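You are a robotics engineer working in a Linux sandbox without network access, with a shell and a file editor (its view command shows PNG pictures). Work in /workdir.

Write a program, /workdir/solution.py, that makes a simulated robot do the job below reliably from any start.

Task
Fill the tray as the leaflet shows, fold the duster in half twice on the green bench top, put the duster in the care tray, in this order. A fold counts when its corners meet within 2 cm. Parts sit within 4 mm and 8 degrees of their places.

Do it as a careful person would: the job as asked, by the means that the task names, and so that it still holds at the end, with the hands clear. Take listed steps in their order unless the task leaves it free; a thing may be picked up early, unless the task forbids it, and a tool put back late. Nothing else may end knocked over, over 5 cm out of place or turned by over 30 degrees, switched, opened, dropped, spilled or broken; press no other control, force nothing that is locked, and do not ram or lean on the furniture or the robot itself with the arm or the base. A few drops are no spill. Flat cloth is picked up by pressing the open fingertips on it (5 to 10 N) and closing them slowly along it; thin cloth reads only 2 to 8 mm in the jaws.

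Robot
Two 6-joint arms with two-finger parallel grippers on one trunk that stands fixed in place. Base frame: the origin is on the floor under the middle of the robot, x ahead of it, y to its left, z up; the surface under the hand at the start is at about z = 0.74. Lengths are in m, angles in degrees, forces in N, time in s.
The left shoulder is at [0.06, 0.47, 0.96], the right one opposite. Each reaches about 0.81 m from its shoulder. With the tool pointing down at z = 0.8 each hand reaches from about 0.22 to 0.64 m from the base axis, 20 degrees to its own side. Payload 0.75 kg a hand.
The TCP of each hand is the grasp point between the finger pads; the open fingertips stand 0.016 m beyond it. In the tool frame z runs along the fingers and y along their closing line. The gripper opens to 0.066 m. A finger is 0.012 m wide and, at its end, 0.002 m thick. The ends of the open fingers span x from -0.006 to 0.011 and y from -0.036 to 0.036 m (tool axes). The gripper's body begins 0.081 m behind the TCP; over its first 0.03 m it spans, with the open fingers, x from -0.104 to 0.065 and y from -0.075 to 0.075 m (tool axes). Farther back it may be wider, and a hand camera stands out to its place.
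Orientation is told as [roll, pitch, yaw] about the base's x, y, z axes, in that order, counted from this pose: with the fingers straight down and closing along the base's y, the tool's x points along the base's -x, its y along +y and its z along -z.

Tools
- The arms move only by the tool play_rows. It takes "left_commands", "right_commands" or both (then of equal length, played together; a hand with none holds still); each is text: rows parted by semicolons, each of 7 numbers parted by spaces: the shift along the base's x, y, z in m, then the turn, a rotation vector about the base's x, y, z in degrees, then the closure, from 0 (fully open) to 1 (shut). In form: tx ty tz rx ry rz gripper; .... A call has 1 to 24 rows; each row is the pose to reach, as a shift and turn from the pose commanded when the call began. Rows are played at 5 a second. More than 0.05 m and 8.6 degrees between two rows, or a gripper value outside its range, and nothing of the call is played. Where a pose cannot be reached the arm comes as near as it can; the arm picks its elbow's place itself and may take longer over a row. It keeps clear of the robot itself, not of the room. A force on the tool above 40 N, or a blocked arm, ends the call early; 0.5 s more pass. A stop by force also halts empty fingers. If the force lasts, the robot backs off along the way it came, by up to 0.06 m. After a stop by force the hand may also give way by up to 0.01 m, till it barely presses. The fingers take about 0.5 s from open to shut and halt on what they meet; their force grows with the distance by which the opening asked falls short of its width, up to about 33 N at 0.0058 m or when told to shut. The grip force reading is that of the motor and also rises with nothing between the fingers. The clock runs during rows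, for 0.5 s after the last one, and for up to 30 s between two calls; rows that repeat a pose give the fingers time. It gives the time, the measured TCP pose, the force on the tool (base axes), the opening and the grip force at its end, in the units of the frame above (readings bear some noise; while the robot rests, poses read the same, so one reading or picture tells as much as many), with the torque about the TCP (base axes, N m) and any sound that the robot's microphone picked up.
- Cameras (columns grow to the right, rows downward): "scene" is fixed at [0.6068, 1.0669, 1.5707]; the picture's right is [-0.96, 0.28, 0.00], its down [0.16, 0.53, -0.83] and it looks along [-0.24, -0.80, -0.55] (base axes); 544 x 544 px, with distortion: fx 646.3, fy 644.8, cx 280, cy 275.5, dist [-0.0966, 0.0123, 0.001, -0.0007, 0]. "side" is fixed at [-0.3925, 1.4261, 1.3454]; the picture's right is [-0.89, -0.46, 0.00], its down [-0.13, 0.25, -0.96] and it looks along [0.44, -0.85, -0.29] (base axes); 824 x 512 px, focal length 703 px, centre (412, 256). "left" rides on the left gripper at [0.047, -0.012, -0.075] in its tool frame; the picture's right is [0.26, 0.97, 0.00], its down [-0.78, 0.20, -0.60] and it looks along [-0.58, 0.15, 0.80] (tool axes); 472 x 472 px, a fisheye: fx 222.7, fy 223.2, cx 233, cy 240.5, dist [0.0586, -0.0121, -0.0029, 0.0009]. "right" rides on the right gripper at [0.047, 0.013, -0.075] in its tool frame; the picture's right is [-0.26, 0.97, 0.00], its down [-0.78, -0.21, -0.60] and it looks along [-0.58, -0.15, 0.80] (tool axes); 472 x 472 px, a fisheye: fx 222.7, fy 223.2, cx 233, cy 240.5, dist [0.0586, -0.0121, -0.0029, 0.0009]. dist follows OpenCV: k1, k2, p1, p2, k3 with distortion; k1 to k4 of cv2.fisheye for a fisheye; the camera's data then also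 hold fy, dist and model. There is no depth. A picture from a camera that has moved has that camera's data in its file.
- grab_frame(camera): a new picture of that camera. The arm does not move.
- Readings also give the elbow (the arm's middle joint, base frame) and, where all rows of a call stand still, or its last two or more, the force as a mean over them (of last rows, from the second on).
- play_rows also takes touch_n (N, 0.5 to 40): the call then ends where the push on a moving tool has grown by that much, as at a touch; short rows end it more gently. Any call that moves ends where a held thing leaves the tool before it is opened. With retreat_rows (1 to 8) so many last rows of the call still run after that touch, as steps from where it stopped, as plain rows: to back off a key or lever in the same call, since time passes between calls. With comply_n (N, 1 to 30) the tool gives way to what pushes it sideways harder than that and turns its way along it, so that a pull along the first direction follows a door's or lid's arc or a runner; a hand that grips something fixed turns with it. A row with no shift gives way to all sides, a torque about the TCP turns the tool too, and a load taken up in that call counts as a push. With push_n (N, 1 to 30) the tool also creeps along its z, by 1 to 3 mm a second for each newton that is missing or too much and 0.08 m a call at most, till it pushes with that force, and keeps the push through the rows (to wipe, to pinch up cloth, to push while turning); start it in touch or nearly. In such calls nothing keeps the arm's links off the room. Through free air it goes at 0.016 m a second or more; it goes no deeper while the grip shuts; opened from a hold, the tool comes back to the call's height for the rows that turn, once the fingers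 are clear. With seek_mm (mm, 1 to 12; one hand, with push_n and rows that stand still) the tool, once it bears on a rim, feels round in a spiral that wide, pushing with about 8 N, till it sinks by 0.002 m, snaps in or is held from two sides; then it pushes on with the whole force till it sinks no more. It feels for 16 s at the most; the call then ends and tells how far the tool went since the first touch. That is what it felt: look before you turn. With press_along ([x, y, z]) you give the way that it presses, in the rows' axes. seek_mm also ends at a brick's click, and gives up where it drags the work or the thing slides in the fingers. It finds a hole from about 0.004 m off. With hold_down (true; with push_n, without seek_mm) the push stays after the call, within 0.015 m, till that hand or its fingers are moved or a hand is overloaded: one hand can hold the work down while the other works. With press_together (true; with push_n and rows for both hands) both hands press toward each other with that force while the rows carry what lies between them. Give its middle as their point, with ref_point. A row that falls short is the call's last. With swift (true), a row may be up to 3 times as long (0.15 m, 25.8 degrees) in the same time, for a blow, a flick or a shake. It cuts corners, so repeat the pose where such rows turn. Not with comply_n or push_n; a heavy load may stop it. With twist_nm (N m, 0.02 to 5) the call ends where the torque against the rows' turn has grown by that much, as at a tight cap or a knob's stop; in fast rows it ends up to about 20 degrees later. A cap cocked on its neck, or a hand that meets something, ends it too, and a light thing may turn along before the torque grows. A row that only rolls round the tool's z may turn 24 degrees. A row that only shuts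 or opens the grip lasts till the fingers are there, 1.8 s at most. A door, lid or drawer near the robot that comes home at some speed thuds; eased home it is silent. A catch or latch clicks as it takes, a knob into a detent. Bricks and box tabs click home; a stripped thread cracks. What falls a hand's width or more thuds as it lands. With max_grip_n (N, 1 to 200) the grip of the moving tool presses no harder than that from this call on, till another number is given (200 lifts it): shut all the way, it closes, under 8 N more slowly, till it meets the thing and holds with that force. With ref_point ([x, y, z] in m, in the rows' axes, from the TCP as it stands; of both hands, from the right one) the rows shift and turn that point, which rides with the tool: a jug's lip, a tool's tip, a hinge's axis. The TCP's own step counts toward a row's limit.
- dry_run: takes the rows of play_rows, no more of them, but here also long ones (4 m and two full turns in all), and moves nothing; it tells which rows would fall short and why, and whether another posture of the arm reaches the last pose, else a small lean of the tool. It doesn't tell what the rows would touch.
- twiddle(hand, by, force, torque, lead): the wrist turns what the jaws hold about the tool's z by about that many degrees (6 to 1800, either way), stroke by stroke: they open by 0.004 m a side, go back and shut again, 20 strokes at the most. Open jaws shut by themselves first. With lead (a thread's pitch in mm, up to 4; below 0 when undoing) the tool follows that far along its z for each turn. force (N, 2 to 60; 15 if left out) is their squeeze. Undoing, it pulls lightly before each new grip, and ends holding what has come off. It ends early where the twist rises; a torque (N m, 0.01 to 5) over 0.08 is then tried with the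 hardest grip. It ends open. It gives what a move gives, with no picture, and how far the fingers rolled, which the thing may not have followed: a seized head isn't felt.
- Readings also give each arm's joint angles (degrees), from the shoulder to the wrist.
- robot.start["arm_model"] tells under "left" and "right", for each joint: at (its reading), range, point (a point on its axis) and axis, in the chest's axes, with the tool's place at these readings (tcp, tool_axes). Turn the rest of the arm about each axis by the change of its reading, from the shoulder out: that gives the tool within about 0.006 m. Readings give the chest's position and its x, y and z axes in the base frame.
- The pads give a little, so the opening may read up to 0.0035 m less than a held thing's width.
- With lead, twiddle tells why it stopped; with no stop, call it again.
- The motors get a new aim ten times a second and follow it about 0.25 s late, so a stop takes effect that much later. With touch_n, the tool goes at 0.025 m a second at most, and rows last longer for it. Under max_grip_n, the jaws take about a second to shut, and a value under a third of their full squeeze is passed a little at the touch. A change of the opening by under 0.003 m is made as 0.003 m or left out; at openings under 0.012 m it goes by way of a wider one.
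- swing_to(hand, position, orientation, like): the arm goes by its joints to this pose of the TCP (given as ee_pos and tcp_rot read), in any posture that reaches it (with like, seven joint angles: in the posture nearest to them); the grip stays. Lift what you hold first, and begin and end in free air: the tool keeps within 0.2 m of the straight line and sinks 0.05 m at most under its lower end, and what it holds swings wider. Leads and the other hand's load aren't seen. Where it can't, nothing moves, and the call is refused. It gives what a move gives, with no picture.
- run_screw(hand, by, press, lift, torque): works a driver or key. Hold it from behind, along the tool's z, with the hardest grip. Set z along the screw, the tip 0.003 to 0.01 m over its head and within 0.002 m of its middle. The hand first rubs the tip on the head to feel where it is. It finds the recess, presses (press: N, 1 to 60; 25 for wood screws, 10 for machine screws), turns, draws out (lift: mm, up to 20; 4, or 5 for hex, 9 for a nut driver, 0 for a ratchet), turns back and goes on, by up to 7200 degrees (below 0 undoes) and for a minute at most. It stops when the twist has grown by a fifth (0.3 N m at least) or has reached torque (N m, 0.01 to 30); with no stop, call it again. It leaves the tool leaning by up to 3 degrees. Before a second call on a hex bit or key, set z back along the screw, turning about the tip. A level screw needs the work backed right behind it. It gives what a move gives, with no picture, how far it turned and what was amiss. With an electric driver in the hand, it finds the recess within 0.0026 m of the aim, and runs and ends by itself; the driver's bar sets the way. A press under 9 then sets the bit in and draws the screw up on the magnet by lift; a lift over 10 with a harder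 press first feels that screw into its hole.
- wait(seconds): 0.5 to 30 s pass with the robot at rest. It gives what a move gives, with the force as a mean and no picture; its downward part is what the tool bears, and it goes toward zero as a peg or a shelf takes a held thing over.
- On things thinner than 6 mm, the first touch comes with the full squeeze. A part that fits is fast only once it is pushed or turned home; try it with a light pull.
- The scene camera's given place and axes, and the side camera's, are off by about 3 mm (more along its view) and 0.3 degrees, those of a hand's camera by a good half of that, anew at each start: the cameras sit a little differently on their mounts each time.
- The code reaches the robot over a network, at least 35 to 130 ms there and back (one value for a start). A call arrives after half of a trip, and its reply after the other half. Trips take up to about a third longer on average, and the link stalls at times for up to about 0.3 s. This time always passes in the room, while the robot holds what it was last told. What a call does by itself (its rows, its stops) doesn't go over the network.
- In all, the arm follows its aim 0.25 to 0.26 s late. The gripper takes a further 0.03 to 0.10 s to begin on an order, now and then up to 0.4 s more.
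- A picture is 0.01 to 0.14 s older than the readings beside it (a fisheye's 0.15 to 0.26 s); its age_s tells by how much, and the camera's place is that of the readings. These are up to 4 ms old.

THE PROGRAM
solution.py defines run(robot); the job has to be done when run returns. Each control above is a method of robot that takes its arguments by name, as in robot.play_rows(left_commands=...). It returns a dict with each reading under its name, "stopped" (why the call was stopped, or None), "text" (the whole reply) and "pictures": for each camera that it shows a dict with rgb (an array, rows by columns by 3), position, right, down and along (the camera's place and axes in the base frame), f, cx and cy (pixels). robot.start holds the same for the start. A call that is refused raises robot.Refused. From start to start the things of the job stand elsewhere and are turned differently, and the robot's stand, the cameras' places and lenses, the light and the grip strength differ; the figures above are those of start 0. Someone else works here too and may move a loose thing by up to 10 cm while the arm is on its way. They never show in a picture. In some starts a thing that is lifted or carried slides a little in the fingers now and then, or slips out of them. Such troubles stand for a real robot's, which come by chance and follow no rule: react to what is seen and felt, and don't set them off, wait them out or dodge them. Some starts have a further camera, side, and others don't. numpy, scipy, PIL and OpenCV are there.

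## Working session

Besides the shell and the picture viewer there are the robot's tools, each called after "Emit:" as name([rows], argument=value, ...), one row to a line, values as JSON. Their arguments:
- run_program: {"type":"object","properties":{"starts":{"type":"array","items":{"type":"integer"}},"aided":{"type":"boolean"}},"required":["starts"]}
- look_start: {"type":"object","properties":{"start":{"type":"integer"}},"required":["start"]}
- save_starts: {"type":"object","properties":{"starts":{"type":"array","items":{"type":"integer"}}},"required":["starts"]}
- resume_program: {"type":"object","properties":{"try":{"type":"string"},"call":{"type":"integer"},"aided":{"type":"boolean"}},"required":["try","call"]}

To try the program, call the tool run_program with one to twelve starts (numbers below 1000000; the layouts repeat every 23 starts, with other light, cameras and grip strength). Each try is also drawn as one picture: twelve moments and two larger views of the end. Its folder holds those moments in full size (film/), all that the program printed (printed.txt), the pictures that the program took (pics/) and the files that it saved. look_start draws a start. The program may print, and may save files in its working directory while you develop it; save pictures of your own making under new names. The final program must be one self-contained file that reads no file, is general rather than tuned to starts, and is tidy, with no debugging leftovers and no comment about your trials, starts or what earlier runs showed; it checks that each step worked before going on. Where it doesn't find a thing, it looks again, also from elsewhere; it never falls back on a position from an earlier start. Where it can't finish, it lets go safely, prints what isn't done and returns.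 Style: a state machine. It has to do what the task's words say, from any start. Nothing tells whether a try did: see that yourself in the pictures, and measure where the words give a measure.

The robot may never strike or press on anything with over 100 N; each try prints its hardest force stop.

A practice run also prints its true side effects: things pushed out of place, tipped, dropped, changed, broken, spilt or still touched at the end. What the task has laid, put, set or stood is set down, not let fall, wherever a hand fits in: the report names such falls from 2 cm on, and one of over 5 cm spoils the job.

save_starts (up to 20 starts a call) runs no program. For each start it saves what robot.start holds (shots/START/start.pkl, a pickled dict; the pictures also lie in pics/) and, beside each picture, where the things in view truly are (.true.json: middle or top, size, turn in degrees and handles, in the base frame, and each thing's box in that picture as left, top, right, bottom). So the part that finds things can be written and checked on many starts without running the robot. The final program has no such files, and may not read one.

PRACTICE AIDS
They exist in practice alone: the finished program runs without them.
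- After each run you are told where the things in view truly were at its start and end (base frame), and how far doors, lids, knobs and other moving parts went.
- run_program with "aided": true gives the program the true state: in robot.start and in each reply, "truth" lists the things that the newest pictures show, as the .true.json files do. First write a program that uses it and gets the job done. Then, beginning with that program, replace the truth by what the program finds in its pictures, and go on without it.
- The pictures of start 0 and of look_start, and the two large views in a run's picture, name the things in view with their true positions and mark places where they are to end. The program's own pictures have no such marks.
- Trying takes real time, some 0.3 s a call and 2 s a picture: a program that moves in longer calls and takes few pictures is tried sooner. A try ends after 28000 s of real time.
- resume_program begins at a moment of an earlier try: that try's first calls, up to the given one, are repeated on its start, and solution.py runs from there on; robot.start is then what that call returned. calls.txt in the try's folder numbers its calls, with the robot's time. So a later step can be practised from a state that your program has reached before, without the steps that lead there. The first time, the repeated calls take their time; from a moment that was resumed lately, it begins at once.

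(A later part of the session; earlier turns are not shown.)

```bash
cd /workdir; cat src/s1b_shapes.py src/s2_body.py
```

```text
# ---------------------------------------------------------------- what things look like

# A tone is log(R/G), log(B/G) and log(G), counted from the bench's. A surface's hues lie between two ends,
# its brightness within a range.
COLOURS = {
    "bench": (-0.06, -0.02, 0.05, 0.0, -0.9, 0.25),
    "cloth": (0.27, -0.3, 0.36, -0.85, -0.9, 0.35),
    "lid": (0.25, 0.08, 0.35, -1.4, -0.7, 0.35),
    "brass": (0.25, 0.05, 0.28, -0.55, -1.1, 0.35),
    "mirror": (0.05, -0.22, 0.12, -0.52, -0.8, -0.2),
    "cork": (0.3, -0.1, 0.46, -0.28, -0.7, 0.3),
    "bevel": (0.3, -0.12, 0.46, -0.28, -0.9, 0.3),
    "flank": (0.2, -0.18, 0.48, -0.3, -1.2, 0.1),
    "paper": (0.2, 0.0, 0.64, -0.12, -1.45, -0.2),
    "wax": (0.23, 0.0, 0.34, -0.27, -0.5, 0.35),
    "blue": (-0.02, 0.22, -0.23, 0.45, -1.3, -0.3),
    "amber": (0.33, -0.19, 0.68, -0.5, -1.25, -0.5),
    "label": (0.07, -0.08, 0.22, 0.0, -0.55, 0.25),
    "glass": (-0.04, -0.07, 0.25, -0.14, -1.45, -0.4),
    "cap": (0.07, 0.0, 0.22, 0.09, -1.5, 0.1),
    "black": (0.12, 0.02, 0.24, 0.1, -1.8, -0.6),
    "wood": (0.29, 0.0, 0.42, -0.27, -0.6, 0.35),
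}
COLOUR = {name: index for index, name in enumerate(COLOURS)}
COLOUR_TABLE = np.array(list(COLOURS.values()), np.float32).T
ANY = -1


def likeness(tones, colour):
    """From 0 to 1: how well these tones fit a surface (an index, or an array of them)."""
    red, blue, last_red, last_blue, low, high = COLOUR_TABLE[:, colour]
    span_red, span_blue, red, blue = last_red - red, last_blue - blue, tones[..., 0] - red, tones[..., 1] - blue
    share = np.clip((red * span_red + blue * span_blue) / (span_red ** 2 + span_blue ** 2), 0, 1)
    miss = (red - share * span_red) ** 2 + (blue - share * span_blue) ** 2
    return 1 / (1 + (miss / 0.1 ** 2 + (tones[..., 2] - np.clip(tones[..., 2], low, high)) ** 2 / 0.3 ** 2) ** 2)


class Edges:
    """Points on a thing's edges: each with its tangent, a direction across, and the surfaces before and after."""

    def __init__(self, pieces):
        columns = [[np.broadcast_to(c, np.shape(piece[0])[:2 if i < 3 else 1]) for i, c in enumerate(piece)] for piece in pieces]
        self.points, self.tangents, self.across, self.before, self.after = (np.concatenate(c) for c in zip(*columns))

    def only(self, keep):
        return Edges([(self.points[keep], self.tangents[keep], self.across[keep], self.before[keep], self.after[keep])])

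    def moved(self, frame):
        rot = frame[:3, :3].T
        return Edges([(apply(frame, self.points), self.tangents @ rot, self.across @ rot, self.before, self.after)])


def straight(start, end, across, before, after, count):
    share = (np.arange(count)[:, None] + 0.5) / count
    return np.add(start, share * np.subtract(end, start)), unit(np.subtract(end, start)), np.array(across, float), before, after


def circle(count):
    angle = (np.arange(count) + 0.5) * 2 * np.pi / count
    return np.stack([np.cos(angle), np.sin(angle), 0 * angle], axis=1)


class Round:
    """A turned part. Its profile runs from the foot up, in mm: height, radius and the surface from there on."""

    def __init__(self, name, profile, key, grip, least=0.45):
        self.name = name
        self.z, self.r = np.array([[0, 0]] + [ring[:2] for ring in profile] + [[profile[-1][0], 0]]).T / 1000
        self.colours = [COLOUR[ring[2]] for ring in profile[:1] + profile]
        self.height, self.radius = self.z[-1], self.r.max()
        self.key_colour, self.key_height = COLOUR[key[0]], key[1]
        self.least = least        # the lowest rating that counts as a find
        self.grip = grip          # the TCP's height over the foot when the part is held

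    def hull(self):
        return np.concatenate([circle(16) * r + UP * z for z, r in zip(self.z, self.r)])

    def edges(self, eye):
        radial = circle(40)
        tangent = np.cross(UP, radial)
        rise, flare = np.diff(self.z), np.diff(self.r)
        normals = unit(radial * rise[:, None, None] - UP * flare[:, None, None])
        rings = radial * self.r[:, None, None] + UP * self.z[:, None, None]
        facing = ((eye - rings[:-1]) * normals).sum(-1)
        pieces = []
        for i in range(1, len(self.z) - 1):
            lower, upper = facing[i - 1] > 0, facing[i] > 0
            rim = lower != upper
            colours = np.where(lower, self.colours[i - 1], self.colours[i])
            pieces.append((rings[i, rim], tangent[rim], unit(normals[i - 1] + normals[i])[rim], colours[rim], ANY))
            if self.colours[i - 1] != self.colours[i]:
                paint = (facing[i - 1] > 0.1 * dist(eye, 0)) & (facing[i] > 0.1 * dist(eye, 0))
                pieces.append((rings[i, paint], tangent[paint], unit(rings[i + 1] - rings[i])[paint],
                               self.colours[i - 1], self.colours[i]))
            for j in np.flatnonzero(upper != np.roll(upper, 1)):
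                share = facing[i, j] / (facing[i, j] - facing[i, j - 1])
                ends = rings[i:i + 2, j] * (1 - share) + rings[i:i + 2, j - 1] * share
                length = dist(np.cross(ends[1] - ends[0], unit(eye)), 0)
                pieces.append(straight(*ends, normals[i, j], self.colours[i], ANY, int(length / 0.002)))
        edges = Edges(pieces)
        way = edges.points[:, None] + unit(eye - edges.points)[:, None] * np.arange(0.002, 0.08, 0.003)[:, None]
        inside = np.hypot(way[..., 0], way[..., 1]) < np.interp(way[..., 2], self.z[1:-1], self.r[1:-1], 0, 0) - 0.0003
        return edges.only(~inside.any(axis=1))


TIN = Round("wax tin", [(0, 26.2, "mirror"), (30.4, 26.4, "brass"), (31, 25.8, "brass"), (31, 23.1, "lid")], ("lid", 0.031), 0.029)
BOTTLE = Round("oil bottle", [(0, 16.7, "glass"), (17.8, 17.1, "label"), (49, 17, "amber"), (56.1, 16.4, "amber"),
                              (70.8, 10.2, "cap"), (84, 10.1, "cap")], ("amber", 0.060), 0.046)
CORK = Round("cork block", [(0, 22.1, "paper"), (4.7, 22.1, "flank"), (30.5, 22, "bevel"), (34, 19, "cork")], ("cork", 0.030), 0.030, 0.6)
STICK = Round("filler stick", [(0, 8, "blue"), (37.7, 7.8, "wax"), (46, 7.4, "wax"), (52, 3.6, "wax")], ("blue", 0.020), 0.040)
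PARTS = (TIN, BOTTLE, CORK, STICK)


class Sunk:
    """A part as it shows when it stands in its pocket."""

    def __init__(self, part):
        self.part = part

    def edges(self, eye):
        edges = self.part.edges(eye)
        return edges.only(edges.points[:, 2] > Tray.DEPTH + 0.001)


class Tray:
    """The care tray, about the middle of its underside; the insert lies at its +x end."""

    name = "care tray"
    HALF = np.array([0.152, 0.116])
    HEIGHT, WALL, FLOOR = 0.0287, 0.0056, 0.004
    INSERT_FROM, INSERT_TOP, DEPTH = 0.072, 0.016, 0.012
    # The leaflet's steps in their order: the part, its pocket's place and radius, and the yaw at which the fingers have room there.
    POCKETS = [(TIN, (0.109, 0.0748), 0.028, -45), (BOTTLE, (0.109, 0.0137), 0.018, 0), (CORK, (0.109, -0.0423), 0.023, 45),
               (STICK, (0.128, -0.0903), 0.009, 0), (STICK, (0.09, -0.0903), 0.009, 0)]

    def seat(self, step):
        _, place, _, yaw = self.POCKETS[step]
        return pose([*place, self.FLOOR], turn(UP * yaw))

    def edges(self, eye):
        wood, black, bench = COLOUR["wood"], COLOUR["black"], COLOUR["bench"]
        inner = self.HALF - self.WALL
        pieces = []
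        for axis, sign in ((0, 1), (0, -1), (1, 1), (1, -1)):
            out, run = sign * np.eye(3)[axis], np.eye(3)[1 - axis]
            middle = out * self.HALF[axis] + UP * (self.HEIGHT if eye @ out < self.HALF[axis] else 0)
            pieces.append(straight(middle - run * inner[1 - axis], middle + run * inner[1 - axis], out, wood, bench, 48))
            if (axis, sign) != (0, -1):
                middle = out * inner[axis] + UP * (self.INSERT_TOP if eye @ out < inner[axis] else self.HEIGHT)
                first = self.INSERT_FROM + 0.004 if axis else -inner[1]
                pieces.append(straight(middle + run * first, middle + run * inner[1 - axis], out, black, wood, 16 if axis else 36))
        front = np.array([self.INSERT_FROM, 0, self.FLOOR if eye[0] < self.INSERT_FROM else self.INSERT_TOP])
        pieces.append(straight(front - [0, inner[1], 0], front + [0, inner[1], 0], [-1, 0, 0], black, wood, 36))
        for _, place, radius, _ in self.POCKETS:
            radial = circle(int(radius * 1500))
            for level, other, sign in ((self.INSERT_TOP, self.FLOOR, 1), (self.FLOOR, self.INSERT_TOP, -1)):
                points = radial * radius + [*place, level]
                behind = points + (eye - points) * (other - level) / (eye[2] - level)
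                seen = np.linalg.norm(behind[:, :2] - place, axis=1) < radius - 0.0005
                pieces.append((points[seen], np.cross(UP, radial)[seen], -radial[seen], black, wood))
        return Edges(pieces)


class BenchEdge:
    """The bench top's edge toward the robot; it runs along y."""

    name = "bench"

    def edges(self, eye):
        return Edges([straight([0, -0.6, 0], [0, 0.5, 0], [-1, 0, 0], COLOUR["bench"], ANY, 110)])


class Fingers:
    """The fingers at an opening, in the tool's frame."""

    WEDGE = np.array([[-2, 0, 16.4], [9, 0, 16.4], [7.6, 4, 16.8], [36, 0, -59], [-10, 1, -59], [23.3, 35, -59], [-10, 35, -59]]) / 1000
    KNUCKLE = np.array([[x, y, z] for x, z in ((-0.02, -0.05), (0.019, -0.036), (0.032, -0.05), (0.034, -0.068), (-0.02, -0.08))
                        for y in (0.003, 0.038)])

    def __init__(self, width):
        self.width = width

    def both(self, points):
        return [(points + [0, self.width / 2, 0]) * [1, side, 1] for side in (1, -1)]

    def bulk(self):
        """Points all over the fingers and the underside of the gripper's body."""
        share = np.linspace(0, 1, 9)[:, None, None, None]
        wedge = (self.WEDGE[:3, None] * (1 - share) + self.WEDGE[3:] * share).reshape(-1, 3)
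        body = [[x, y, -0.081] for x in np.linspace(-0.104, 0.065, 8) for y in np.linspace(-0.075, 0.075, 7)]
        return np.vstack(self.both(np.vstack([wedge, self.KNUCKLE])) + [body])

    def edges(self, eye):
        pieces = []
        for wedge, side in zip(self.both(self.WEDGE), (1, -1)):
            for start, end, share, across in ((0, 4, 0.35, [-1, -side, 0]), (2, 5, 0.3, [1, side, 0]), (0, 1, 1, [0, -side, 1])):
                last = wedge[start] + share * (wedge[end] - wedge[start])
                pieces.append(straight(wedge[start], last, across, COLOUR["black"], ANY, 6 if share == 1 else 16))
        return Edges(pieces)


TRAY, BENCH = Tray(), BenchEdge()


# ---------------------------------------------------------------- pictures

def sample(image, pixels):
    if not pixels.size:
        return np.zeros(pixels.shape[:-1] + image.shape[2:], image.dtype)
    flat = np.asarray(pixels, np.float32).reshape(len(pixels), -1, 2)
    return cv2.remap(image, flat, None, cv2.INTER_LINEAR).reshape(pixels.shape[:-1] + image.shape[2:])


class Fit:
    """A thing's pose as a picture shows it. root and rest are the picture's evidence: |root @ step - rest| is least."""

    def __init__(self, shape, frame, root, rest, found, share):
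        self.shape, self.frame, self.root, self.rest, self.found, self.share = shape, frame, root, rest, found, share
        self.rate = 0.0

    @property
    def pos(self):
        return self.frame[:3, 3]

    def good(self, share=0.55, found=20):
        return self.share >= share and self.found >= found


class Picture:
    """A fisheye picture of a hand camera. Its frame has x to the right, y down and z along the view."""

    def __init__(self, shot, arm):
        self.rgb = shot["rgb"].astype(np.float32)
        self.focal = np.array([shot["f"], shot["fy"]])
        self.middle = np.array([shot["cx"], shot["cy"]])
        self.bend = np.array(shot["dist"], float)
        axes = Rotation.from_matrix(np.array([shot["right"], shot["down"], shot["along"]]).T).as_matrix()
        self.mount = shifted(inverse(arm.reading) @ pose(shot["position"], axes), arm.camera_shift)
        self.arm, self.reading, self.joints, self.width = arm, arm.reading, arm.joints, arm.width
        self.place(arm.pose)
        self.tones = self.colour_tones()
        self.maps = {}
        self.open = np.zeros(self.rgb.shape[:2], np.uint8)
        cv2.circle(self.open, tuple(self.middle.astype(int)), int(1.15 * self.focal[0]), 1, -1)
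        self.open[int(0.88 * len(self.open)):] = self.open[:3] = self.open[:, :3] = self.open[:, -3:] = 0
        self.whole = self.open.copy()
        fingers = Fingers(self.width)
        for points in fingers.both(fingers.WEDGE) + fingers.both(fingers.KNUCKLE):
            self.hide(apply(self.hand, points))
        self.clear = self.open.copy()

    def colour_tones(self):
        logs = np.log(cv2.GaussianBlur(self.rgb, (0, 0), 0.8) + 8)
        tones = np.dstack([logs[..., 0] - logs[..., 1], logs[..., 2] - logs[..., 1], logs[..., 1]])
        few = tones[::4, ::4].reshape(-1, 3)
        green = few[(few[:, 0] < -0.1) & (few[:, 1] < 0.03) & (few[:, 1] > -0.35) & (few[:, 2] > 4.2)]
        if len(green) > 1500 or (self.arm.bench_tone is None and len(green)):
            self.arm.bench_tone = np.r_[np.median(green[:, :2], axis=0), np.percentile(green[:, 2], 70)].astype(np.float32)
        return tones if self.arm.bench_tone is None else tones - self.arm.bench_tone

    def like(self, colour):
        if colour not in self.maps:
            self.maps[colour] = likeness(self.tones, colour)
        return self.maps[colour]

    def place(self, hand):
        """Takes the picture as made with the TCP at this pose."""
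        self.hand = hand
        self.frame = hand @ self.mount
        self.pos = self.frame[:3, 3]

    def stretch(self, angle):
        return np.polyval(np.r_[self.bend[::-1], 1.0], angle * angle)

    def pixels(self, points):
        q = (np.asarray(points) - self.pos) @ self.frame[:3, :3]
        side = np.hypot(q[..., 0], q[..., 1]) + 1e-12
        angle = np.minimum(np.arctan2(side, q[..., 2]), 1.6)
        return q[..., :2] * (angle * self.stretch(angle) / side)[..., None] * self.focal + self.middle

    def rays(self, pixels):
        m = (np.asarray(pixels, float) - self.middle) / self.focal
        angle = radius = np.linalg.norm(m, axis=-1) + 1e-12
        for _ in range(5):
            angle = radius / self.stretch(angle)
        q = np.concatenate([m * (np.sin(angle) / radius)[..., None], np.cos(angle)[..., None]], axis=-1)
        return q @ self.frame[:3, :3].T

    def ground(self, pixels, height=0.0):
        """Where these pixels' rays are so high above the bench."""
        rays = self.rays(pixels)
        return self.pos + rays * ((BENCH_Z + height - self.pos[2]) / np.minimum(rays[..., 2], -0.05))[..., None]

    def hide(self, points):
        """Leaves out of account what the convex hull of these points covers."""
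        way = unit(points - self.pos)
        view = unit(way.mean(axis=0))
        side = unit(np.cross(view, self.frame[:3, 0] + [0, 0, 0.1]))
< truncated lines 301-389 >
        stances: the poses to try, at x = y = 0; where: tells for points on the bench whether to look there."""
        rows, columns = np.nonzero(((self.like(part.key_colour) > 0.4) & (self.open > 0))[::2, ::2])
        candidates = []
        for stance in stances:
            key = apply(stance, UP * part.key_height)
            seeds = self.ground(np.c_[columns, rows] * 2, key[2] - BENCH_Z)[:, :2] - key[:2]
            seeds = seeds[where(seeds)]
            tiles = np.floor(seeds / 0.05)
            for tile in np.unique(tiles, axis=0):
                some = seeds[(tiles == tile).all(axis=1)]
                low, high = some.min(axis=0) - 0.008, some.max(axis=0) + 0.008
                frame = shifted(stance, np.r_[(low + high) / 2, 0])
                margin = max(0.002, 2 * dist(frame[:3, 3], self.pos) / self.focal[0])
                grid = np.stack(np.meshgrid(*(np.arange(-h, h, margin) for h in (high - low) / 2), [0.0]), axis=-1).reshape(-1, 3)
                rates = self.rate(part, frame, grid, margin)
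                candidates.append((rates.max(), shifted(frame, grid[rates.argmax()])))
        fits = []
        for rate, frame in sorted(candidates, key=lambda c: -c[0])[:8]:
            middle = apply(frame, UP * part.height / 2)
            if rate > 0.7 * part.least and all(dist(middle, apply(f.frame, UP * part.height / 2)) > 1.8 * part.radius for f in fits):
                fit = self.fit_part(part, frame, slack)
                if fit.good(0.45) and fit.rate > part.least:
                    fits.append(fit)
        return sorted(fits, key=lambda f: -f.rate * f.share)

    def scan(self, shape, frames, reach, step):
        """The best rated pose of a large shape, among these frames shifted by up to reach in x and y."""
        grid = np.stack(np.meshgrid(*(np.arange(-r, r + 1e-6, step) for r in reach), [0.0]), axis=-1).reshape(-1, 3)
        rates = np.array([self.rate(shape, frame, grid, step) for frame in frames])
        which, where = np.unravel_index(rates.argmax(), rates.shape)
        return shifted(frames[which], grid[where])

    def fit_tray(self, guess):
        """The tray, if it is at the guess or was only pushed a little."""
        fit = self.fit(TRAY, guess, [0.005, 0.005, 0.0015, 0.5, 0.5, 2], (8, 5, 3, 2))
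        if not fit.good(0.75, 35):
            rough = self.scan(TRAY, [nudged(guess, np.r_[np.zeros(5), yaw]) for yaw in (-3, 0, 3)], (0.024, 0.024), 0.003)
            fit = self.fit(TRAY, rough, [0.005, 0.005, 0.003, 1, 1, 2], (8, 5, 3, 2))
        return fit if fit.good(0.7, 35) else None

    def find_tray(self):
        rows, columns = np.nonzero(((self.like(COLOUR["wood"]) > 0.5) & (self.open > 0))[::4, ::4])
        spots = self.ground(np.c_[columns, rows] * 4, 0.01)
        spots = spots[(spots[:, 0] > 0.25) & (spots[:, 0] < 0.62) & (np.abs(spots[:, 1] - self.pos[1]) < 0.4)]
        if len(spots) < 60:
            return None
        frames = [pose(at(np.median(spots, axis=0)), turn(UP * yaw)) for yaw in range(-24, 25, 6)]
        rough = self.scan(TRAY, frames, (0.14, 0.14), 0.014)
        rough = self.scan(TRAY, [nudged(rough, np.r_[np.zeros(5), yaw]) for yaw in (-4, -2, 0, 2, 4)], (0.018, 0.018), 0.006)
        fit = self.fit(TRAY, rough, [0.01, 0.01, 0.01, 4, 4, 3], (10, 8, 6, 4, 3, 2))
        return fit if fit.good(0.6, 50) else None

    def find_bench_edge(self):
        """The x of the bench's front edge, abreast of the camera; None if it doesn't show."""
        frames = [pose(at((0.25, self.pos[1])), turn(UP * yaw)) for yaw in range(-12, 13, 2)]
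        fit = self.fit(BENCH, self.scan(BENCH, frames, (0.12, 0), 0.005), [0.01, 1e-4, 1e-4, 0.01, 0.01, 3], (6, 4, 2))
        return fit.pos[0] if fit.good(0.6, 30) else None


# ---------------------------------------------------------------- calibration

class Mark:
    """A thing at rest on the bench."""

    def __init__(self, shape, frame):
        self.shape = shape
        self.frame = pose(at(frame[:3, 3]), turn(UP * heading(frame[:3, 0])))
        self.first = self.frame
        self.quality = 0.0

    @property
    def pos(self):
        return self.frame[:3, 3]


class Atlas:
    """Fits the arms' models and the things' places together, so that all pictures of resting things agree."""

    JITTER = np.array([0.0007] * 3 + [0.15] * 3)     # what the arms' models leave unexplained
    GATE = 30

    def __init__(self, arms):
        self.arms = arms
        self.terms = len(Arm.SPREAD)
        self.marks, self.views = [], []
        self.doubt = np.diag(np.tile(Arm.SPREAD, 2) ** 2)

    def hand(self, view):
        correction, slope = view["arm"].correction(view["joints"])
        return correction @ view["reading"], slope

    def evidence(self, view, sightings):
        """For each sighting: its misses, and their slopes by all unknowns and by the hand's pose."""
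        hand, by_terms = self.hand(view)
        camera = hand @ view["mount"]
        first = self.terms * self.arms.index(view["arm"])
        for mark, seen, root, rest in sightings:
            seen, root = camera @ seen, root @ np.kron(np.eye(2), camera[:3, :3].T)
            by_hand = -root.copy()
            by_hand[:, 3:] -= root[:, :3] @ np.radians(np.cross(np.eye(3), seen[:3, 3] - hand[:3, 3])).T
            slope = np.zeros((6, len(self.doubt)))
            slope[:, first:first + self.terms] = by_hand @ by_terms
            place = 2 * self.terms + 3 * self.marks.index(mark)
            slope[:, place:place + 3] = root[:, [0, 1, 5]]
            yield root @ offset(seen, mark.frame) - rest, slope, by_hand * self.JITTER

    def solve(self, rounds):
        for _ in range(rounds):
            loose = [[0.1, 0.1, 0.01 if isinstance(mark.shape, Round) else 10] for mark in self.marks]
            spread = np.concatenate([Arm.SPREAD] * 2 + loose)
            state = np.concatenate([arm.errors for arm in self.arms] + [offset(m.first, m.frame)[[0, 1, 5]] for m in self.marks])
            normal, pull = np.diag(1 / spread ** 2), -state / spread ** 2
            for view in self.views:
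                if view["sightings"]:
                    miss, slope, jitter = (np.concatenate(c) for c in zip(*self.evidence(view, view["sightings"])))
                    weight = np.linalg.inv(np.diag(np.repeat(view["distrust"], 6)) + jitter @ jitter.T)
                    normal, pull = normal + slope.T @ weight @ slope, pull - slope.T @ weight @ miss
                    view["last"] = miss, slope, weight
            self.doubt = np.linalg.inv(normal)
            step = self.doubt @ pull
            for view in self.views:
                if view["sightings"]:
                    miss, slope, weight = view["last"]
                    left = (weight @ (miss + slope @ step)).reshape(-1, 6) * np.array(view["distrust"])[:, None]
                    view["distrust"] = list(1 + (left ** 2).sum(axis=1) / 6)
            for i, arm in enumerate(self.arms):
                arm.errors = arm.errors + step[i * self.terms:(i + 1) * self.terms]
            for mark, (x, y, yaw) in zip(self.marks, step[2 * self.terms:].reshape(-1, 3)):
                mark.frame = nudged(mark.frame, np.array([x, y, 0, 0, 0, yaw]))

    def surprise(self, view, sighting):
        miss, slope, jitter = next(self.evidence(view, [sighting]))
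        return miss @ np.linalg.solve(np.eye(6) + jitter @ jitter.T + slope @ self.doubt @ slope.T, miss)

    def add(self, picture, fits, known):
        """Takes in a picture's fits and gives the mark of each: one of the known ones, or a new one.

        The picture and the fits are moved to where the models now put them."""
        view = dict(arm=picture.arm, joints=picture.joints, reading=picture.reading, mount=picture.mount, sightings=[], distrust=[])
        self.views.append(view)
        to_camera, axes = inverse(picture.frame), np.kron(np.eye(2), picture.frame[:3, :3])
        marks = {}
        for batch in ([f for f in fits if f.shape is not STICK], [f for f in fits if f.shape is STICK]):
            for fit in batch:
                seen = (to_camera @ fit.frame, fit.root @ axes, fit.rest)
                rated = [(self.surprise(view, (m, *seen)), m) for m in known if m.shape is fit.shape and m not in marks.values()]
                surprise, mark = min(rated, key=lambda r: r[0], default=(np.inf, None))
                if surprise > self.GATE:
                    mark = Mark(fit.shape, self.hand(view)[0] @ picture.mount @ seen[0])
                    self.marks.append(mark)
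                    self.doubt = np.pad(self.doubt, (0, 3))
                mark.quality, marks[fit] = max(mark.quality, fit.rate * fit.share), mark
                view["sightings"].append((mark, *seen))
                view["distrust"].append(1.0)
            if batch:
                self.solve(3 if len(self.views) < 12 else 1)
        picture.place(self.hand(view)[0])
        for fit in fits:
            fit.frame = picture.frame @ to_camera @ fit.frame
        return [marks[fit] for fit in fits]


# ---------------------------------------------------------------- motion

class Body:
    """Moves both arms. All poses are true ones, as far as the arms' models know them."""

    def __init__(self, robot):
        self.robot, self.clock = robot, 0.0
        self.left, self.right = Arm("left", robot.start), Arm("right", robot.start)
        self.arms = (self.left, self.right)

    def call(self, control, **arguments):
        try:
            reply = getattr(self.robot, control)(**arguments)
        except self.robot.Refused as refusal:
            raise Setback(f"{control} was refused: {refusal}")
        if "left_ee_pos" in reply:
            self.clock = reply["clock"]
            for arm in self.arms:
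                arm.read(reply)
        return reply

    def picture(self, arm):
        return Picture(self.call("grab_frame", camera=arm.side)["pictures"][arm.side], arm)

    def play(self, paths, step=0.048, swing=8.3, rest=0, **options):
        """Takes each arm through its (read pose, opening) pairs, all in step; tells why they ended early, if they did."""
        legs = {arm: [(arm.reading, arm.aim_width)] + [(arm.eased(frame), width) for frame, width in path] for arm, path in paths.items()}
        rows = {arm: [] for arm in paths}
        for i in range(len(next(iter(paths.values())))):
            steps = {arm: offset(legs[arm][i][0], legs[arm][i + 1][0]) for arm in paths}
            count = int(max(max(dist(s[:3], 0) / step, dist(s[3:], 0) / swing) for s in steps.values())) + 1
            for arm in paths:
                (frame, width), last_width = legs[arm][i], legs[arm][i + 1][1]
                rows[arm] += [(nudged(frame, share * steps[arm]), width + share * (last_width - width)) for share in np.arange(1, count + 1) / count]
        return self.send({arm: steps + steps[-1:] * rest for arm, steps in rows.items()}, options)

    def send(self, rows, options):
        origin = {arm: arm.reading for arm in rows}
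        for first in range(0, len(next(iter(rows.values()))), 24):
            commands = {}
            for arm, steps in rows.items():
                steps = steps[first:first + 24]
                numbers = [np.r_[offset(origin[arm], frame), np.clip(1 - width / FULL_OPEN, 0, 1)] for frame, width in steps]
                commands[arm.side + "_commands"] = ";".join(" ".join(f"{x:.5f}" for x in row) for row in numbers)
                origin[arm], arm.aim_width = steps[-1]
            reply = self.call("play_rows", **commands, **options)
            short = [f"{key}: {why}" for key, why in reply.items() if "out of reach" in key]
            if reply["stopped"] or short:
                return reply["stopped"] or short[0]
        return None

    def move(self, paths, step=0.04, swing=8.0, **options):
        """Takes each arm through its waypoints. A waypoint is a pose, or a pose and an opening."""
        legs = {arm: [] for arm in paths}
        for arm, waypoints in paths.items():
            joints, width = arm.joints, arm.aim_width
            for waypoint in waypoints:
                target, width = waypoint if isinstance(waypoint, tuple) else (waypoint, width)
                frame, joints = arm.as_read(target, joints)
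                legs[arm].append((frame, width))
        return self.play(legs, step, swing, **options)

    def go(self, paths, **options):
        """A move that has to come to its end."""
        stop = self.move(paths, **options)
        if stop:
            raise Setback(stop)

    def shift(self, steps, **options):
        """Plays steps as they are, counted from the present command."""
        return self.play({arm: [(nudged(arm.reading, np.r_[step, 0, 0, 0][:6]), arm.aim_width) for step in rows]
                          for arm, rows in steps.items()}, **options)

    def grip(self, widths, rest=1, **options):
        return self.play({arm: [(arm.reading, width)] * (1 + rest) for arm, width in widths.items()}, **options)

    def travel(self, arm, target, width=FULL_OPEN, level=0.145):
        """Takes an empty hand up, across and down."""
        self.go({arm: [raised(arm.pose, level), (raised(target, level), width), target]}, rest=1)

    def park(self, arm):
        """Takes a hand out of the other one's way."""
        side = np.sign(arm.shoulder[1])
        place = tool(at((0.33, 0.47 * side), 0.24))
        if dist(arm.pos, place[:3, 3]) > 0.05:
            self.travel(arm, place)

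    def other(self, arm):
        return self.left if arm is self.right else self.right

    def can_reach(self, arm, target):
        step = offset(arm.reading, arm.as_read(target, arm.joints)[0])
        row = " ".join(f"{x:.5f}" for x in np.r_[step, 1 - arm.aim_width / FULL_OPEN])
        return "every row is in reach" in self.call("dry_run", **{arm.side + "_commands": row})

    def come_down(self, arm, target, within=0.0008, tries=6):
        """Comes to the target from above, and again till it is hit.

        Friction leaves the same rest each time if every joint comes from the same side."""
        out = along(arm.azimuth(arm.pos))
        aside = np.r_[0.006 * out + 0.006 * np.cross(UP, out), -2.5 * out + 3 * UP]
        for attempt in range(tries):
            miss = offset(arm.pose, target)
            if attempt and dist(miss[:2], 0) < within + 0.0001 * attempt and abs(miss[2]) < 0.0025:
                break
            miss = offset(arm.reading, arm.as_read(target, arm.joints)[0]) * (0.8 if attempt > 1 else 1)
            course = [(0.6, 0.024), (1, 0.036), (1, 0.036), (0.6, 0.03), (0.25, 0.024), (0, 0.018), (0, 0.012), (0, 0.008), (0, 0.004), (0, 0)]
            first = max(1, int(np.ceil(max(dist(miss[:3], 0) / 0.02, dist(miss[3:], 0) / 4))))
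            rows = [np.r_[0, 0, rise, 0, 0, 0] + aside * share + miss for share, rise in course]
            stop = self.shift({arm: [rows[0] * (i + 1) / first for i in range(first)] + rows[1:]})
            if stop:
                raise Setback(stop)
```

```bash
cd /workdir; sed -n 88,192p src/s2_body.py; cat src/s3_site.py
```

```text
        """Where these pixels' rays are so high above the bench."""
        rays = self.rays(pixels)
        return self.pos + rays * ((BENCH_Z + height - self.pos[2]) / np.minimum(rays[..., 2], -0.05))[..., None]

    def hide(self, points):
        """Leaves out of account what the convex hull of these points covers."""
        way = unit(points - self.pos)
        view = unit(way.mean(axis=0))
        side = unit(np.cross(view, self.frame[:3, 0] + [0, 0, 0.1]))
        flat = way @ np.array([side, np.cross(view, side)]).T / np.maximum(way @ view, 0.05)[:, None]
        hull = points[cv2.convexHull(flat.astype(np.float32), returnPoints=False)[:, 0]]
        outline = hull[:, None] + (np.roll(hull, -1, axis=0) - hull)[:, None] * np.linspace(0, 1, 8)[:, None]
        outline = [self.pixels(outline.reshape(-1, 3)).round().astype(np.int32)]
        cv2.fillPoly(self.open, outline, 0)
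        cv2.polylines(self.open, outline, True, 0, 5)

    def sees(self, points):
        return sample(self.open, self.pixels(np.atleast_2d(points))) > 0

    def match(self, edges, reach, mask):
        """Looks for each edge within reach (px) of where it should be: its pixel, its normal and whether it is there."""
        pixels = self.pixels(edges.points)
        tangent = unit(self.pixels(edges.points + 1e-4 * edges.tangents) - pixels)
        normal = tangent[:, ::-1] * [1, -1]
        normal *= np.sign(((self.pixels(edges.points + 1e-4 * edges.across) - pixels) * normal).sum(1))[:, None]
        steps = np.arange(-reach - 3.5, reach + 3.6, 0.5)
        line = pixels[:, None] + steps[:, None] * normal[:, None]
        profile = sum(sample(self.rgb, line + side * tangent[:, None]) for side in (-1, 0, 1)) / 3
        change = np.linalg.norm(profile[:, 7:-3] - profile[:, 3:-7], axis=2)
        tones, clear, steps = sample(self.tones, line), sample(mask, line) > 0, steps[5:-5]
        before, after = tones[:, :-10], tones[:, 10:]
        known = (edges.after != ANY)[:, None]
        fitting = likeness(before, edges.before[:, None]) * np.where(
            known, likeness(after, edges.after[:, None]), 1 - 0.8 * likeness(after, edges.before[:, None]))
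        peak = (change >= np.roll(change, 1, axis=1)) & (change >= np.roll(change, -1, axis=1))
        score = np.minimum(change, 20 + 0.2 * change) * (0.15 + fitting) * peak * clear[:, 5:-5] * np.exp(-0.5 * (steps / reach) ** 2)
        best = score[:, 2:-2].argmax(axis=1) + 2
        rows, near = np.arange(len(best))[:, None], best[:, None] + np.arange(-2, 3)
        weight = change[rows, near] - change[rows, near].min(axis=1, keepdims=True) + 1e-6
        shift = (weight * steps[near]).sum(axis=1) / weight.sum(axis=1)
        return pixels + shift[:, None] * normal, normal, score[rows[:, 0], best] > 3.5

    def fit(self, shape, guess, spread, reaches=(4, 3, 2), mask=None):
        """Lays the shape's edges on the picture's. spread: how far off the guess may be, in its own axes."""
        mask = self.open if mask is None else mask
        frame, spread = guess, np.array(spread, float)
        prior = np.kron(np.eye(2), guess[:3, :3].T) / spread[:, None]
        for reach in reaches:
            edges = shape.edges(apply(inverse(frame), self.pos))
            edges = edges.only(sample(mask, self.pixels(apply(frame, edges.points))) > 0)
            if len(edges.points) < 10:
                break
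            targets, normals, there = self.match(edges.moved(frame), reach, mask)
            if there.sum() < 8:
                break
            own, targets, normals = edges.points[there], targets[there], normals[there]
            for _ in range(3):
                points = apply(frame, own)
                moved = self.pixels(points + 1e-5 * np.vstack([np.zeros(3), np.eye(3)])[:, None])
                miss = ((targets - moved[0]) * normals).sum(axis=1)
                slope = ((moved[1:] - moved[0]) * normals).sum(axis=2).T / 1e-5
                slope = np.hstack([slope, np.radians(np.cross(points - frame[:3, 3], slope))])
                weight = 1 / np.sqrt(1 + (3 * miss / reach) ** 2) / (0.12 * np.sqrt(len(miss)))
                step = np.linalg.lstsq(np.vstack([slope * weight[:, None], prior]),
                                       np.r_[miss * weight, prior @ offset(frame, guess)], rcond=None)[0]
                frame, miss = nudged(frame, step), miss - slope @ step
        else:
            basis, root = np.linalg.qr(slope * weight[:, None])
            found = int((np.abs(miss) < 1.0).sum())
            return Fit(shape, frame, root, basis.T @ (miss * weight), found, found / len(there))
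        return Fit(shape, guess, np.zeros((6, 6)), np.zeros(6), 0, 0.0)

    def camera_shift(self):
        """How far the camera sits off its stated place, as the open fingers show it; None if they don't."""
        fit = self.fit(Fingers(self.width), self.hand, [0.003] * 3 + [0.01] * 3, (10, 6, 3, 2), self.whole)
        return self.arm.camera_shift - apply(inverse(self.hand), fit.pos) if fit.good(0.75) else None

    def rate(self, shape, frame, shifts, margin):
        """How well the colours on both sides of its edges suit the shape at each of these shifts."""
        edges = shape.edges(apply(inverse(frame), self.pos)).moved(frame)
        edges = edges.only(slice(None, None, len(edges.points) // 60 + 1))
        across = unit(np.cross(edges.tangents, edges.points - self.pos))
        across *= margin * np.sign((across * edges.across).sum(axis=1))[:, None]
        first, second = (self.pixels(edges.points + side * across + shifts[:, None]) for side in (-1, 1))
        before, after = sample(self.tones, first), sample(self.tones, second)
        beyond = np.maximum(likeness(after, COLOUR["bench"]) * (shape is not BENCH), 0.5 - 0.5 * likeness(after, edges.before))
        suits = likeness(before, edges.before) * np.where(edges.after == ANY, beyond, likeness(after, edges.after))
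        clear = (sample(self.open, first) > 0) & (sample(self.open, second) > 0)
        return (suits * clear).sum(axis=1) / (0.75 * clear.sum(axis=1) + 0.25 * len(across))

    def fit_part(self, part, guess, slack):
        fit = self.fit(part, guess, slack)
        fit.rate = self.rate(part, fit.frame, np.zeros((1, 3)), max(0.0015, 2 * dist(fit.pos, self.pos) / self.focal[0]))[0]
        return fit

    def search(self, part, stances, where, slack):
        """All parts of a kind that the picture shows, best first.

        stances: the poses to try, at x = y = 0; where: tells for points on the bench whether to look there."""
        rows, columns = np.nonzero(((self.like(part.key_colour) > 0.4) & (self.open > 0))[::2, ::2])
        candidates = []
        for stance in stances:
            key = apply(stance, UP * part.key_height)
            seeds = self.ground(np.c_[columns, rows] * 2, key[2] - BENCH_Z)[:, :2] - key[:2]
            seeds = seeds[where(seeds)]


# ---------------------------------------------------------------- the bench

LYING = turn([0, 90, 0])          # lays a part on its side, with its top toward x


class Load:
    """A part in a hand: its frame is in the tool's, with y along the closing line."""

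    def __init__(self, arm, part, frame, width):
        self.arm, self.part, self.frame, self.width = arm, part, frame, width
        self.opening = min(FULL_OPEN, width + 0.026)
        self.lying = False        # whether it is held so that it cannot be stood up

    @property
    def pose(self):
        return self.arm.pose @ self.frame

    @property
    def gripped(self):
        return self.arm.width > self.part.radius

    def hand_for(self, frame):
        return frame @ inverse(self.frame)


class Site:
    """What the hand cameras have shown of the bench."""

    CELLS = np.stack(np.meshgrid(np.arange(0.2, 0.8, 0.01), np.arange(-0.8, 0.66, 0.01)), axis=-1).reshape(-1, 2)
    CLOTH_HEIGHT = 0.065

    def __init__(self, body):
        self.body, self.atlas = body, Atlas(body.arms)
        self.bare = np.zeros(len(self.CELLS), bool)
        self.yellow = np.zeros(len(self.CELLS), bool)
        self.parts = []           # the marks of the parts that are still on the bench
        self.tray = None
        self.tray_touched = False
        self.tray_seen = None     # the tray's frame in the last picture
        self.steps = list(range(len(TRAY.POCKETS)))   # the leaflet's steps that are still to do
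        self.load = None
        self.stowed = False       # whether the duster has been taken to the tray

    @property
    def wanted(self):
        """The parts that should be on the bench."""
        return [TRAY.POCKETS[step][0] for step in self.steps[bool(self.load):]]

    @property
    def filled(self):
        return [step for step in range(len(TRAY.POCKETS)) if step not in self.steps]

    def view_tray(self, x=0.0, yaw=0.0):
        """Has the right hand look down on the tray, from higher up if it is no longer where it was; gives the picture."""
        for y, height in ((0, 0.19), (0.06, 0.27), (-0.06, 0.27)):
            self.body.travel(self.body.right, self.tray.frame @ tool([x, y, height], yaw, 20))
            picture, _ = self.look(self.body.right, hunt=True)
            if self.tray_seen is not None:
                return picture
        raise Setback("the tray is not in sight")

    def look(self, arm, hunt=False):
        """Takes a picture and notes what it shows; gives it and the marks of the parts in it."""
        picture = self.body.picture(arm)
        if self.load and self.load.arm is arm:
            self.see_load(picture)
        tray = self.see_tray(picture, hunt)
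        fits = self.see_parts(picture)
        known = self.parts + ([self.tray] if self.tray and not self.tray_touched else [])
        everything = fits + ([tray] if tray else [])
        marks = dict(zip(everything, self.atlas.add(picture, everything, known)))
        self.tray_seen = tray and tray.frame
        if tray:
            self.tray, self.tray_touched = marks[tray], False
        seen = [marks[fit] for fit in fits]
        self.parts = seen + [m for m in self.parts if m not in seen and not self.is_gone(m, picture, seen)]
        self.see_ground(picture)
        return picture, seen

    def see_load(self, picture):
        load = self.load
        guess = picture.hand @ load.frame
        fit = picture.fit(load.part, guess, [0.002, 0.0005, 0.002, 0.6, 2, 0.01], (5, 3, 2))
        if not fit.good(0.7):
            slid = [nudged(guess, np.r_[-drop * UP, 0, 0, 0]) @ pose(UP * load.part.grip, turn([0, lean, 0])) @ pose(-UP * load.part.grip)
                    for drop in (0, 0.006, 0.012) for lean in (-16, -8, 0, 8, 16)]
            others = [picture.fit(load.part, frame, [0.004, 0.0005, 0.004, 0.6, 6, 0.01], (10, 7, 5, 3, 2)) for frame in slid]
            fit = max([fit] + others, key=lambda f: f.share)
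        if fit.good():
            load.frame = inverse(picture.hand) @ fit.frame
        picture.hide(apply(picture.hand @ load.frame, load.part.hull()))

    def see_tray(self, picture, hunt):
        fit = None
        if self.tray and dist(self.tray.pos[:2], picture.pos[:2]) < 0.3:
            shown = picture.open.copy()
            for step in self.filled:
                picture.hide(apply(self.tray.frame @ TRAY.seat(step), TRAY.POCKETS[step][0].hull()))
            fit = picture.fit_tray(self.tray.frame)
            picture.open = shown
        return fit or (picture.find_tray() if hunt else None)

    @staticmethod
    def in_view(picture, points):
        near = np.linalg.norm(points - picture.pos[:2], axis=1) < min(0.3, 1.5 * (picture.pos[2] - BENCH_Z))
        return near & (points[:, 0] > 0.2) & (points[:, 0] < 0.7)

    def see_parts(self, picture):
        def where(points):
            return self.in_view(picture, points) & (self.from_tray(points) > 0.005)

        wanted = self.wanted
        slack = [0.004, 0.004, 0.004, 3, 3, 0.01]
        found = [fit for part in PARTS if part in wanted for fit in picture.search(part, [pose(at((0, 0)))], where, slack)
                 if fit.good(0.65 if part is CORK else 0.6)]
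        again = [picture.fit_part(m.shape, m.frame, slack) for m in self.parts if where(m.pos[None, :2])[0]]
        found = [fit for fit in found + [f for f in again if f.good(0.65) and f.rate > 0.35] if tilt(fit.frame) < 12]
        fits = []
        for fit in sorted(found, key=lambda f: -f.rate * f.share):
            apart = all(dist(fit.pos, f.pos) > 0.8 * (fit.shape.radius + f.shape.radius) for f in fits)
            if apart and sum(f.shape is fit.shape for f in fits) < wanted.count(fit.shape):
                fits.append(fit)
        return fits

    def floor(self, points):
        """How high above the bench a thing rests at these points (x, y)."""
        x = (points - self.tray.pos[:2]) @ self.tray.frame[:2, 0]
        return np.where(self.from_tray(points) > 0, 0, np.where(x > TRAY.INSERT_FROM, TRAY.INSERT_TOP, TRAY.FLOOR))

    def find_fallen(self, picture, part):
        """The frame of such a part that lies on its side or stands astray in the tray; None if none shows."""
        fits = []
        for floor in (0, TRAY.FLOOR, TRAY.INSERT_TOP):
            lying = [pose(at((0, 0), floor + part.radius), turn(UP * yaw) @ LYING) for yaw in range(0, 360, 20)]
            fits += picture.search(part, lying, lambda points: self.in_view(picture, points) & (self.floor(points) == floor), [0.003, 0.005, 0.005, 8, 5, 0.01])
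            if floor:
                fits += picture.search(part, [pose(at((0, 0), floor))], lambda points: self.in_view(picture, points) & (self.floor(points) >= floor),
                                       [0.004, 0.004, 0.004, 8, 8, 0.01])
        others = [apply(self.tray.frame @ TRAY.seat(step), UP * TRAY.POCKETS[step][0].height / 2) for step in self.filled]
        others += [apply(mark.frame, UP * mark.shape.height / 2) for mark in self.parts]
        fits = [fit for fit in fits if fit.good() and all(dist(apply(fit.frame, UP * part.height / 2), other) > 0.02 for other in others)]
        if not fits:
            return None
        frame = max(fits, key=lambda fit: fit.rate * fit.share).frame
        if tilt(frame) < 45:
            return pose(frame[:3, 3])
        middle = apply(frame, UP * part.height / 2)
        middle = picture.ground(picture.pixels(middle), self.floor(middle[None, :2])[0] + part.radius)
        return pose(middle, turn(UP * heading(frame[:3, 2])) @ LYING) @ pose(-UP * part.height / 2)

    def is_gone(self, mark, picture, seen):
        if any(dist(mark.pos, m.pos) < mark.shape.radius + m.shape.radius + 0.005 for m in seen):
            return True
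        axis = apply(mark.frame, UP * np.linspace(0.2, 0.9, 4)[:, None] * mark.shape.height)
        green = sample(picture.like(COLOUR["bench"]), picture.pixels(axis)) > 0.6
        return dist(mark.pos[:2], picture.pos[:2]) < 0.2 and picture.sees(axis).all() and green.all()

    def see_ground(self, picture):
        for mark in self.parts:
            picture.hide(apply(mark.frame, mark.shape.hull()))
        points = np.c_[self.CELLS, np.full(len(self.CELLS), BENCH_Z)]
        slant = np.linalg.norm(self.CELLS - picture.pos[:2], axis=1) / (picture.pos[2] - BENCH_Z)
        shown, pixels = picture.sees(points), picture.pixels(points)
        bare, yellow = (sample(picture.like(COLOUR[name]), pixels) > 0.4 for name in ("bench", "cloth"))
        steep = shown & (slant < 0.7)
        self.bare[steep], self.yellow[steep] = bare[steep], yellow[steep]
        self.bare |= shown & bare & (slant < 1.5)
        self.yellow &= ~self.bare & (self.from_tray(self.CELLS) > 0.01)

    def from_tray(self, points):
        """How far these points (x, y) lie outside the tray."""
        if not self.tray:
            return np.ones(len(points))
        local = (points - self.tray.pos[:2]) @ self.tray.frame[:2, :2]
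        return (np.abs(local) - TRAY.HALF).max(axis=1)

    def obstacles(self, but=None, seated=False):
        """Rows of x, y, radius and height; the parts in the tray count only if asked for."""
        parts = [[*m.pos[:2], m.shape.radius, m.shape.height] for m in self.parts if m is not but]
        for part, place, _, _ in [TRAY.POCKETS[step] for step in self.filled if seated]:
            parts.append([*apply(self.tray.frame, [*place, 0])[:2], part.radius, part.height + TRAY.FLOOR])
        cloth = [[*cell, -0.01, self.CLOTH_HEIGHT] for cell in self.CELLS[self.yellow]]
        tray = [[*cell, 0.005, TRAY.HEIGHT] for cell in self.CELLS[np.abs(self.from_tray(self.CELLS) + 0.005) < 0.006]]
        return np.array(parts + cloth + tray + [[9, 9, 0, 0]])
```

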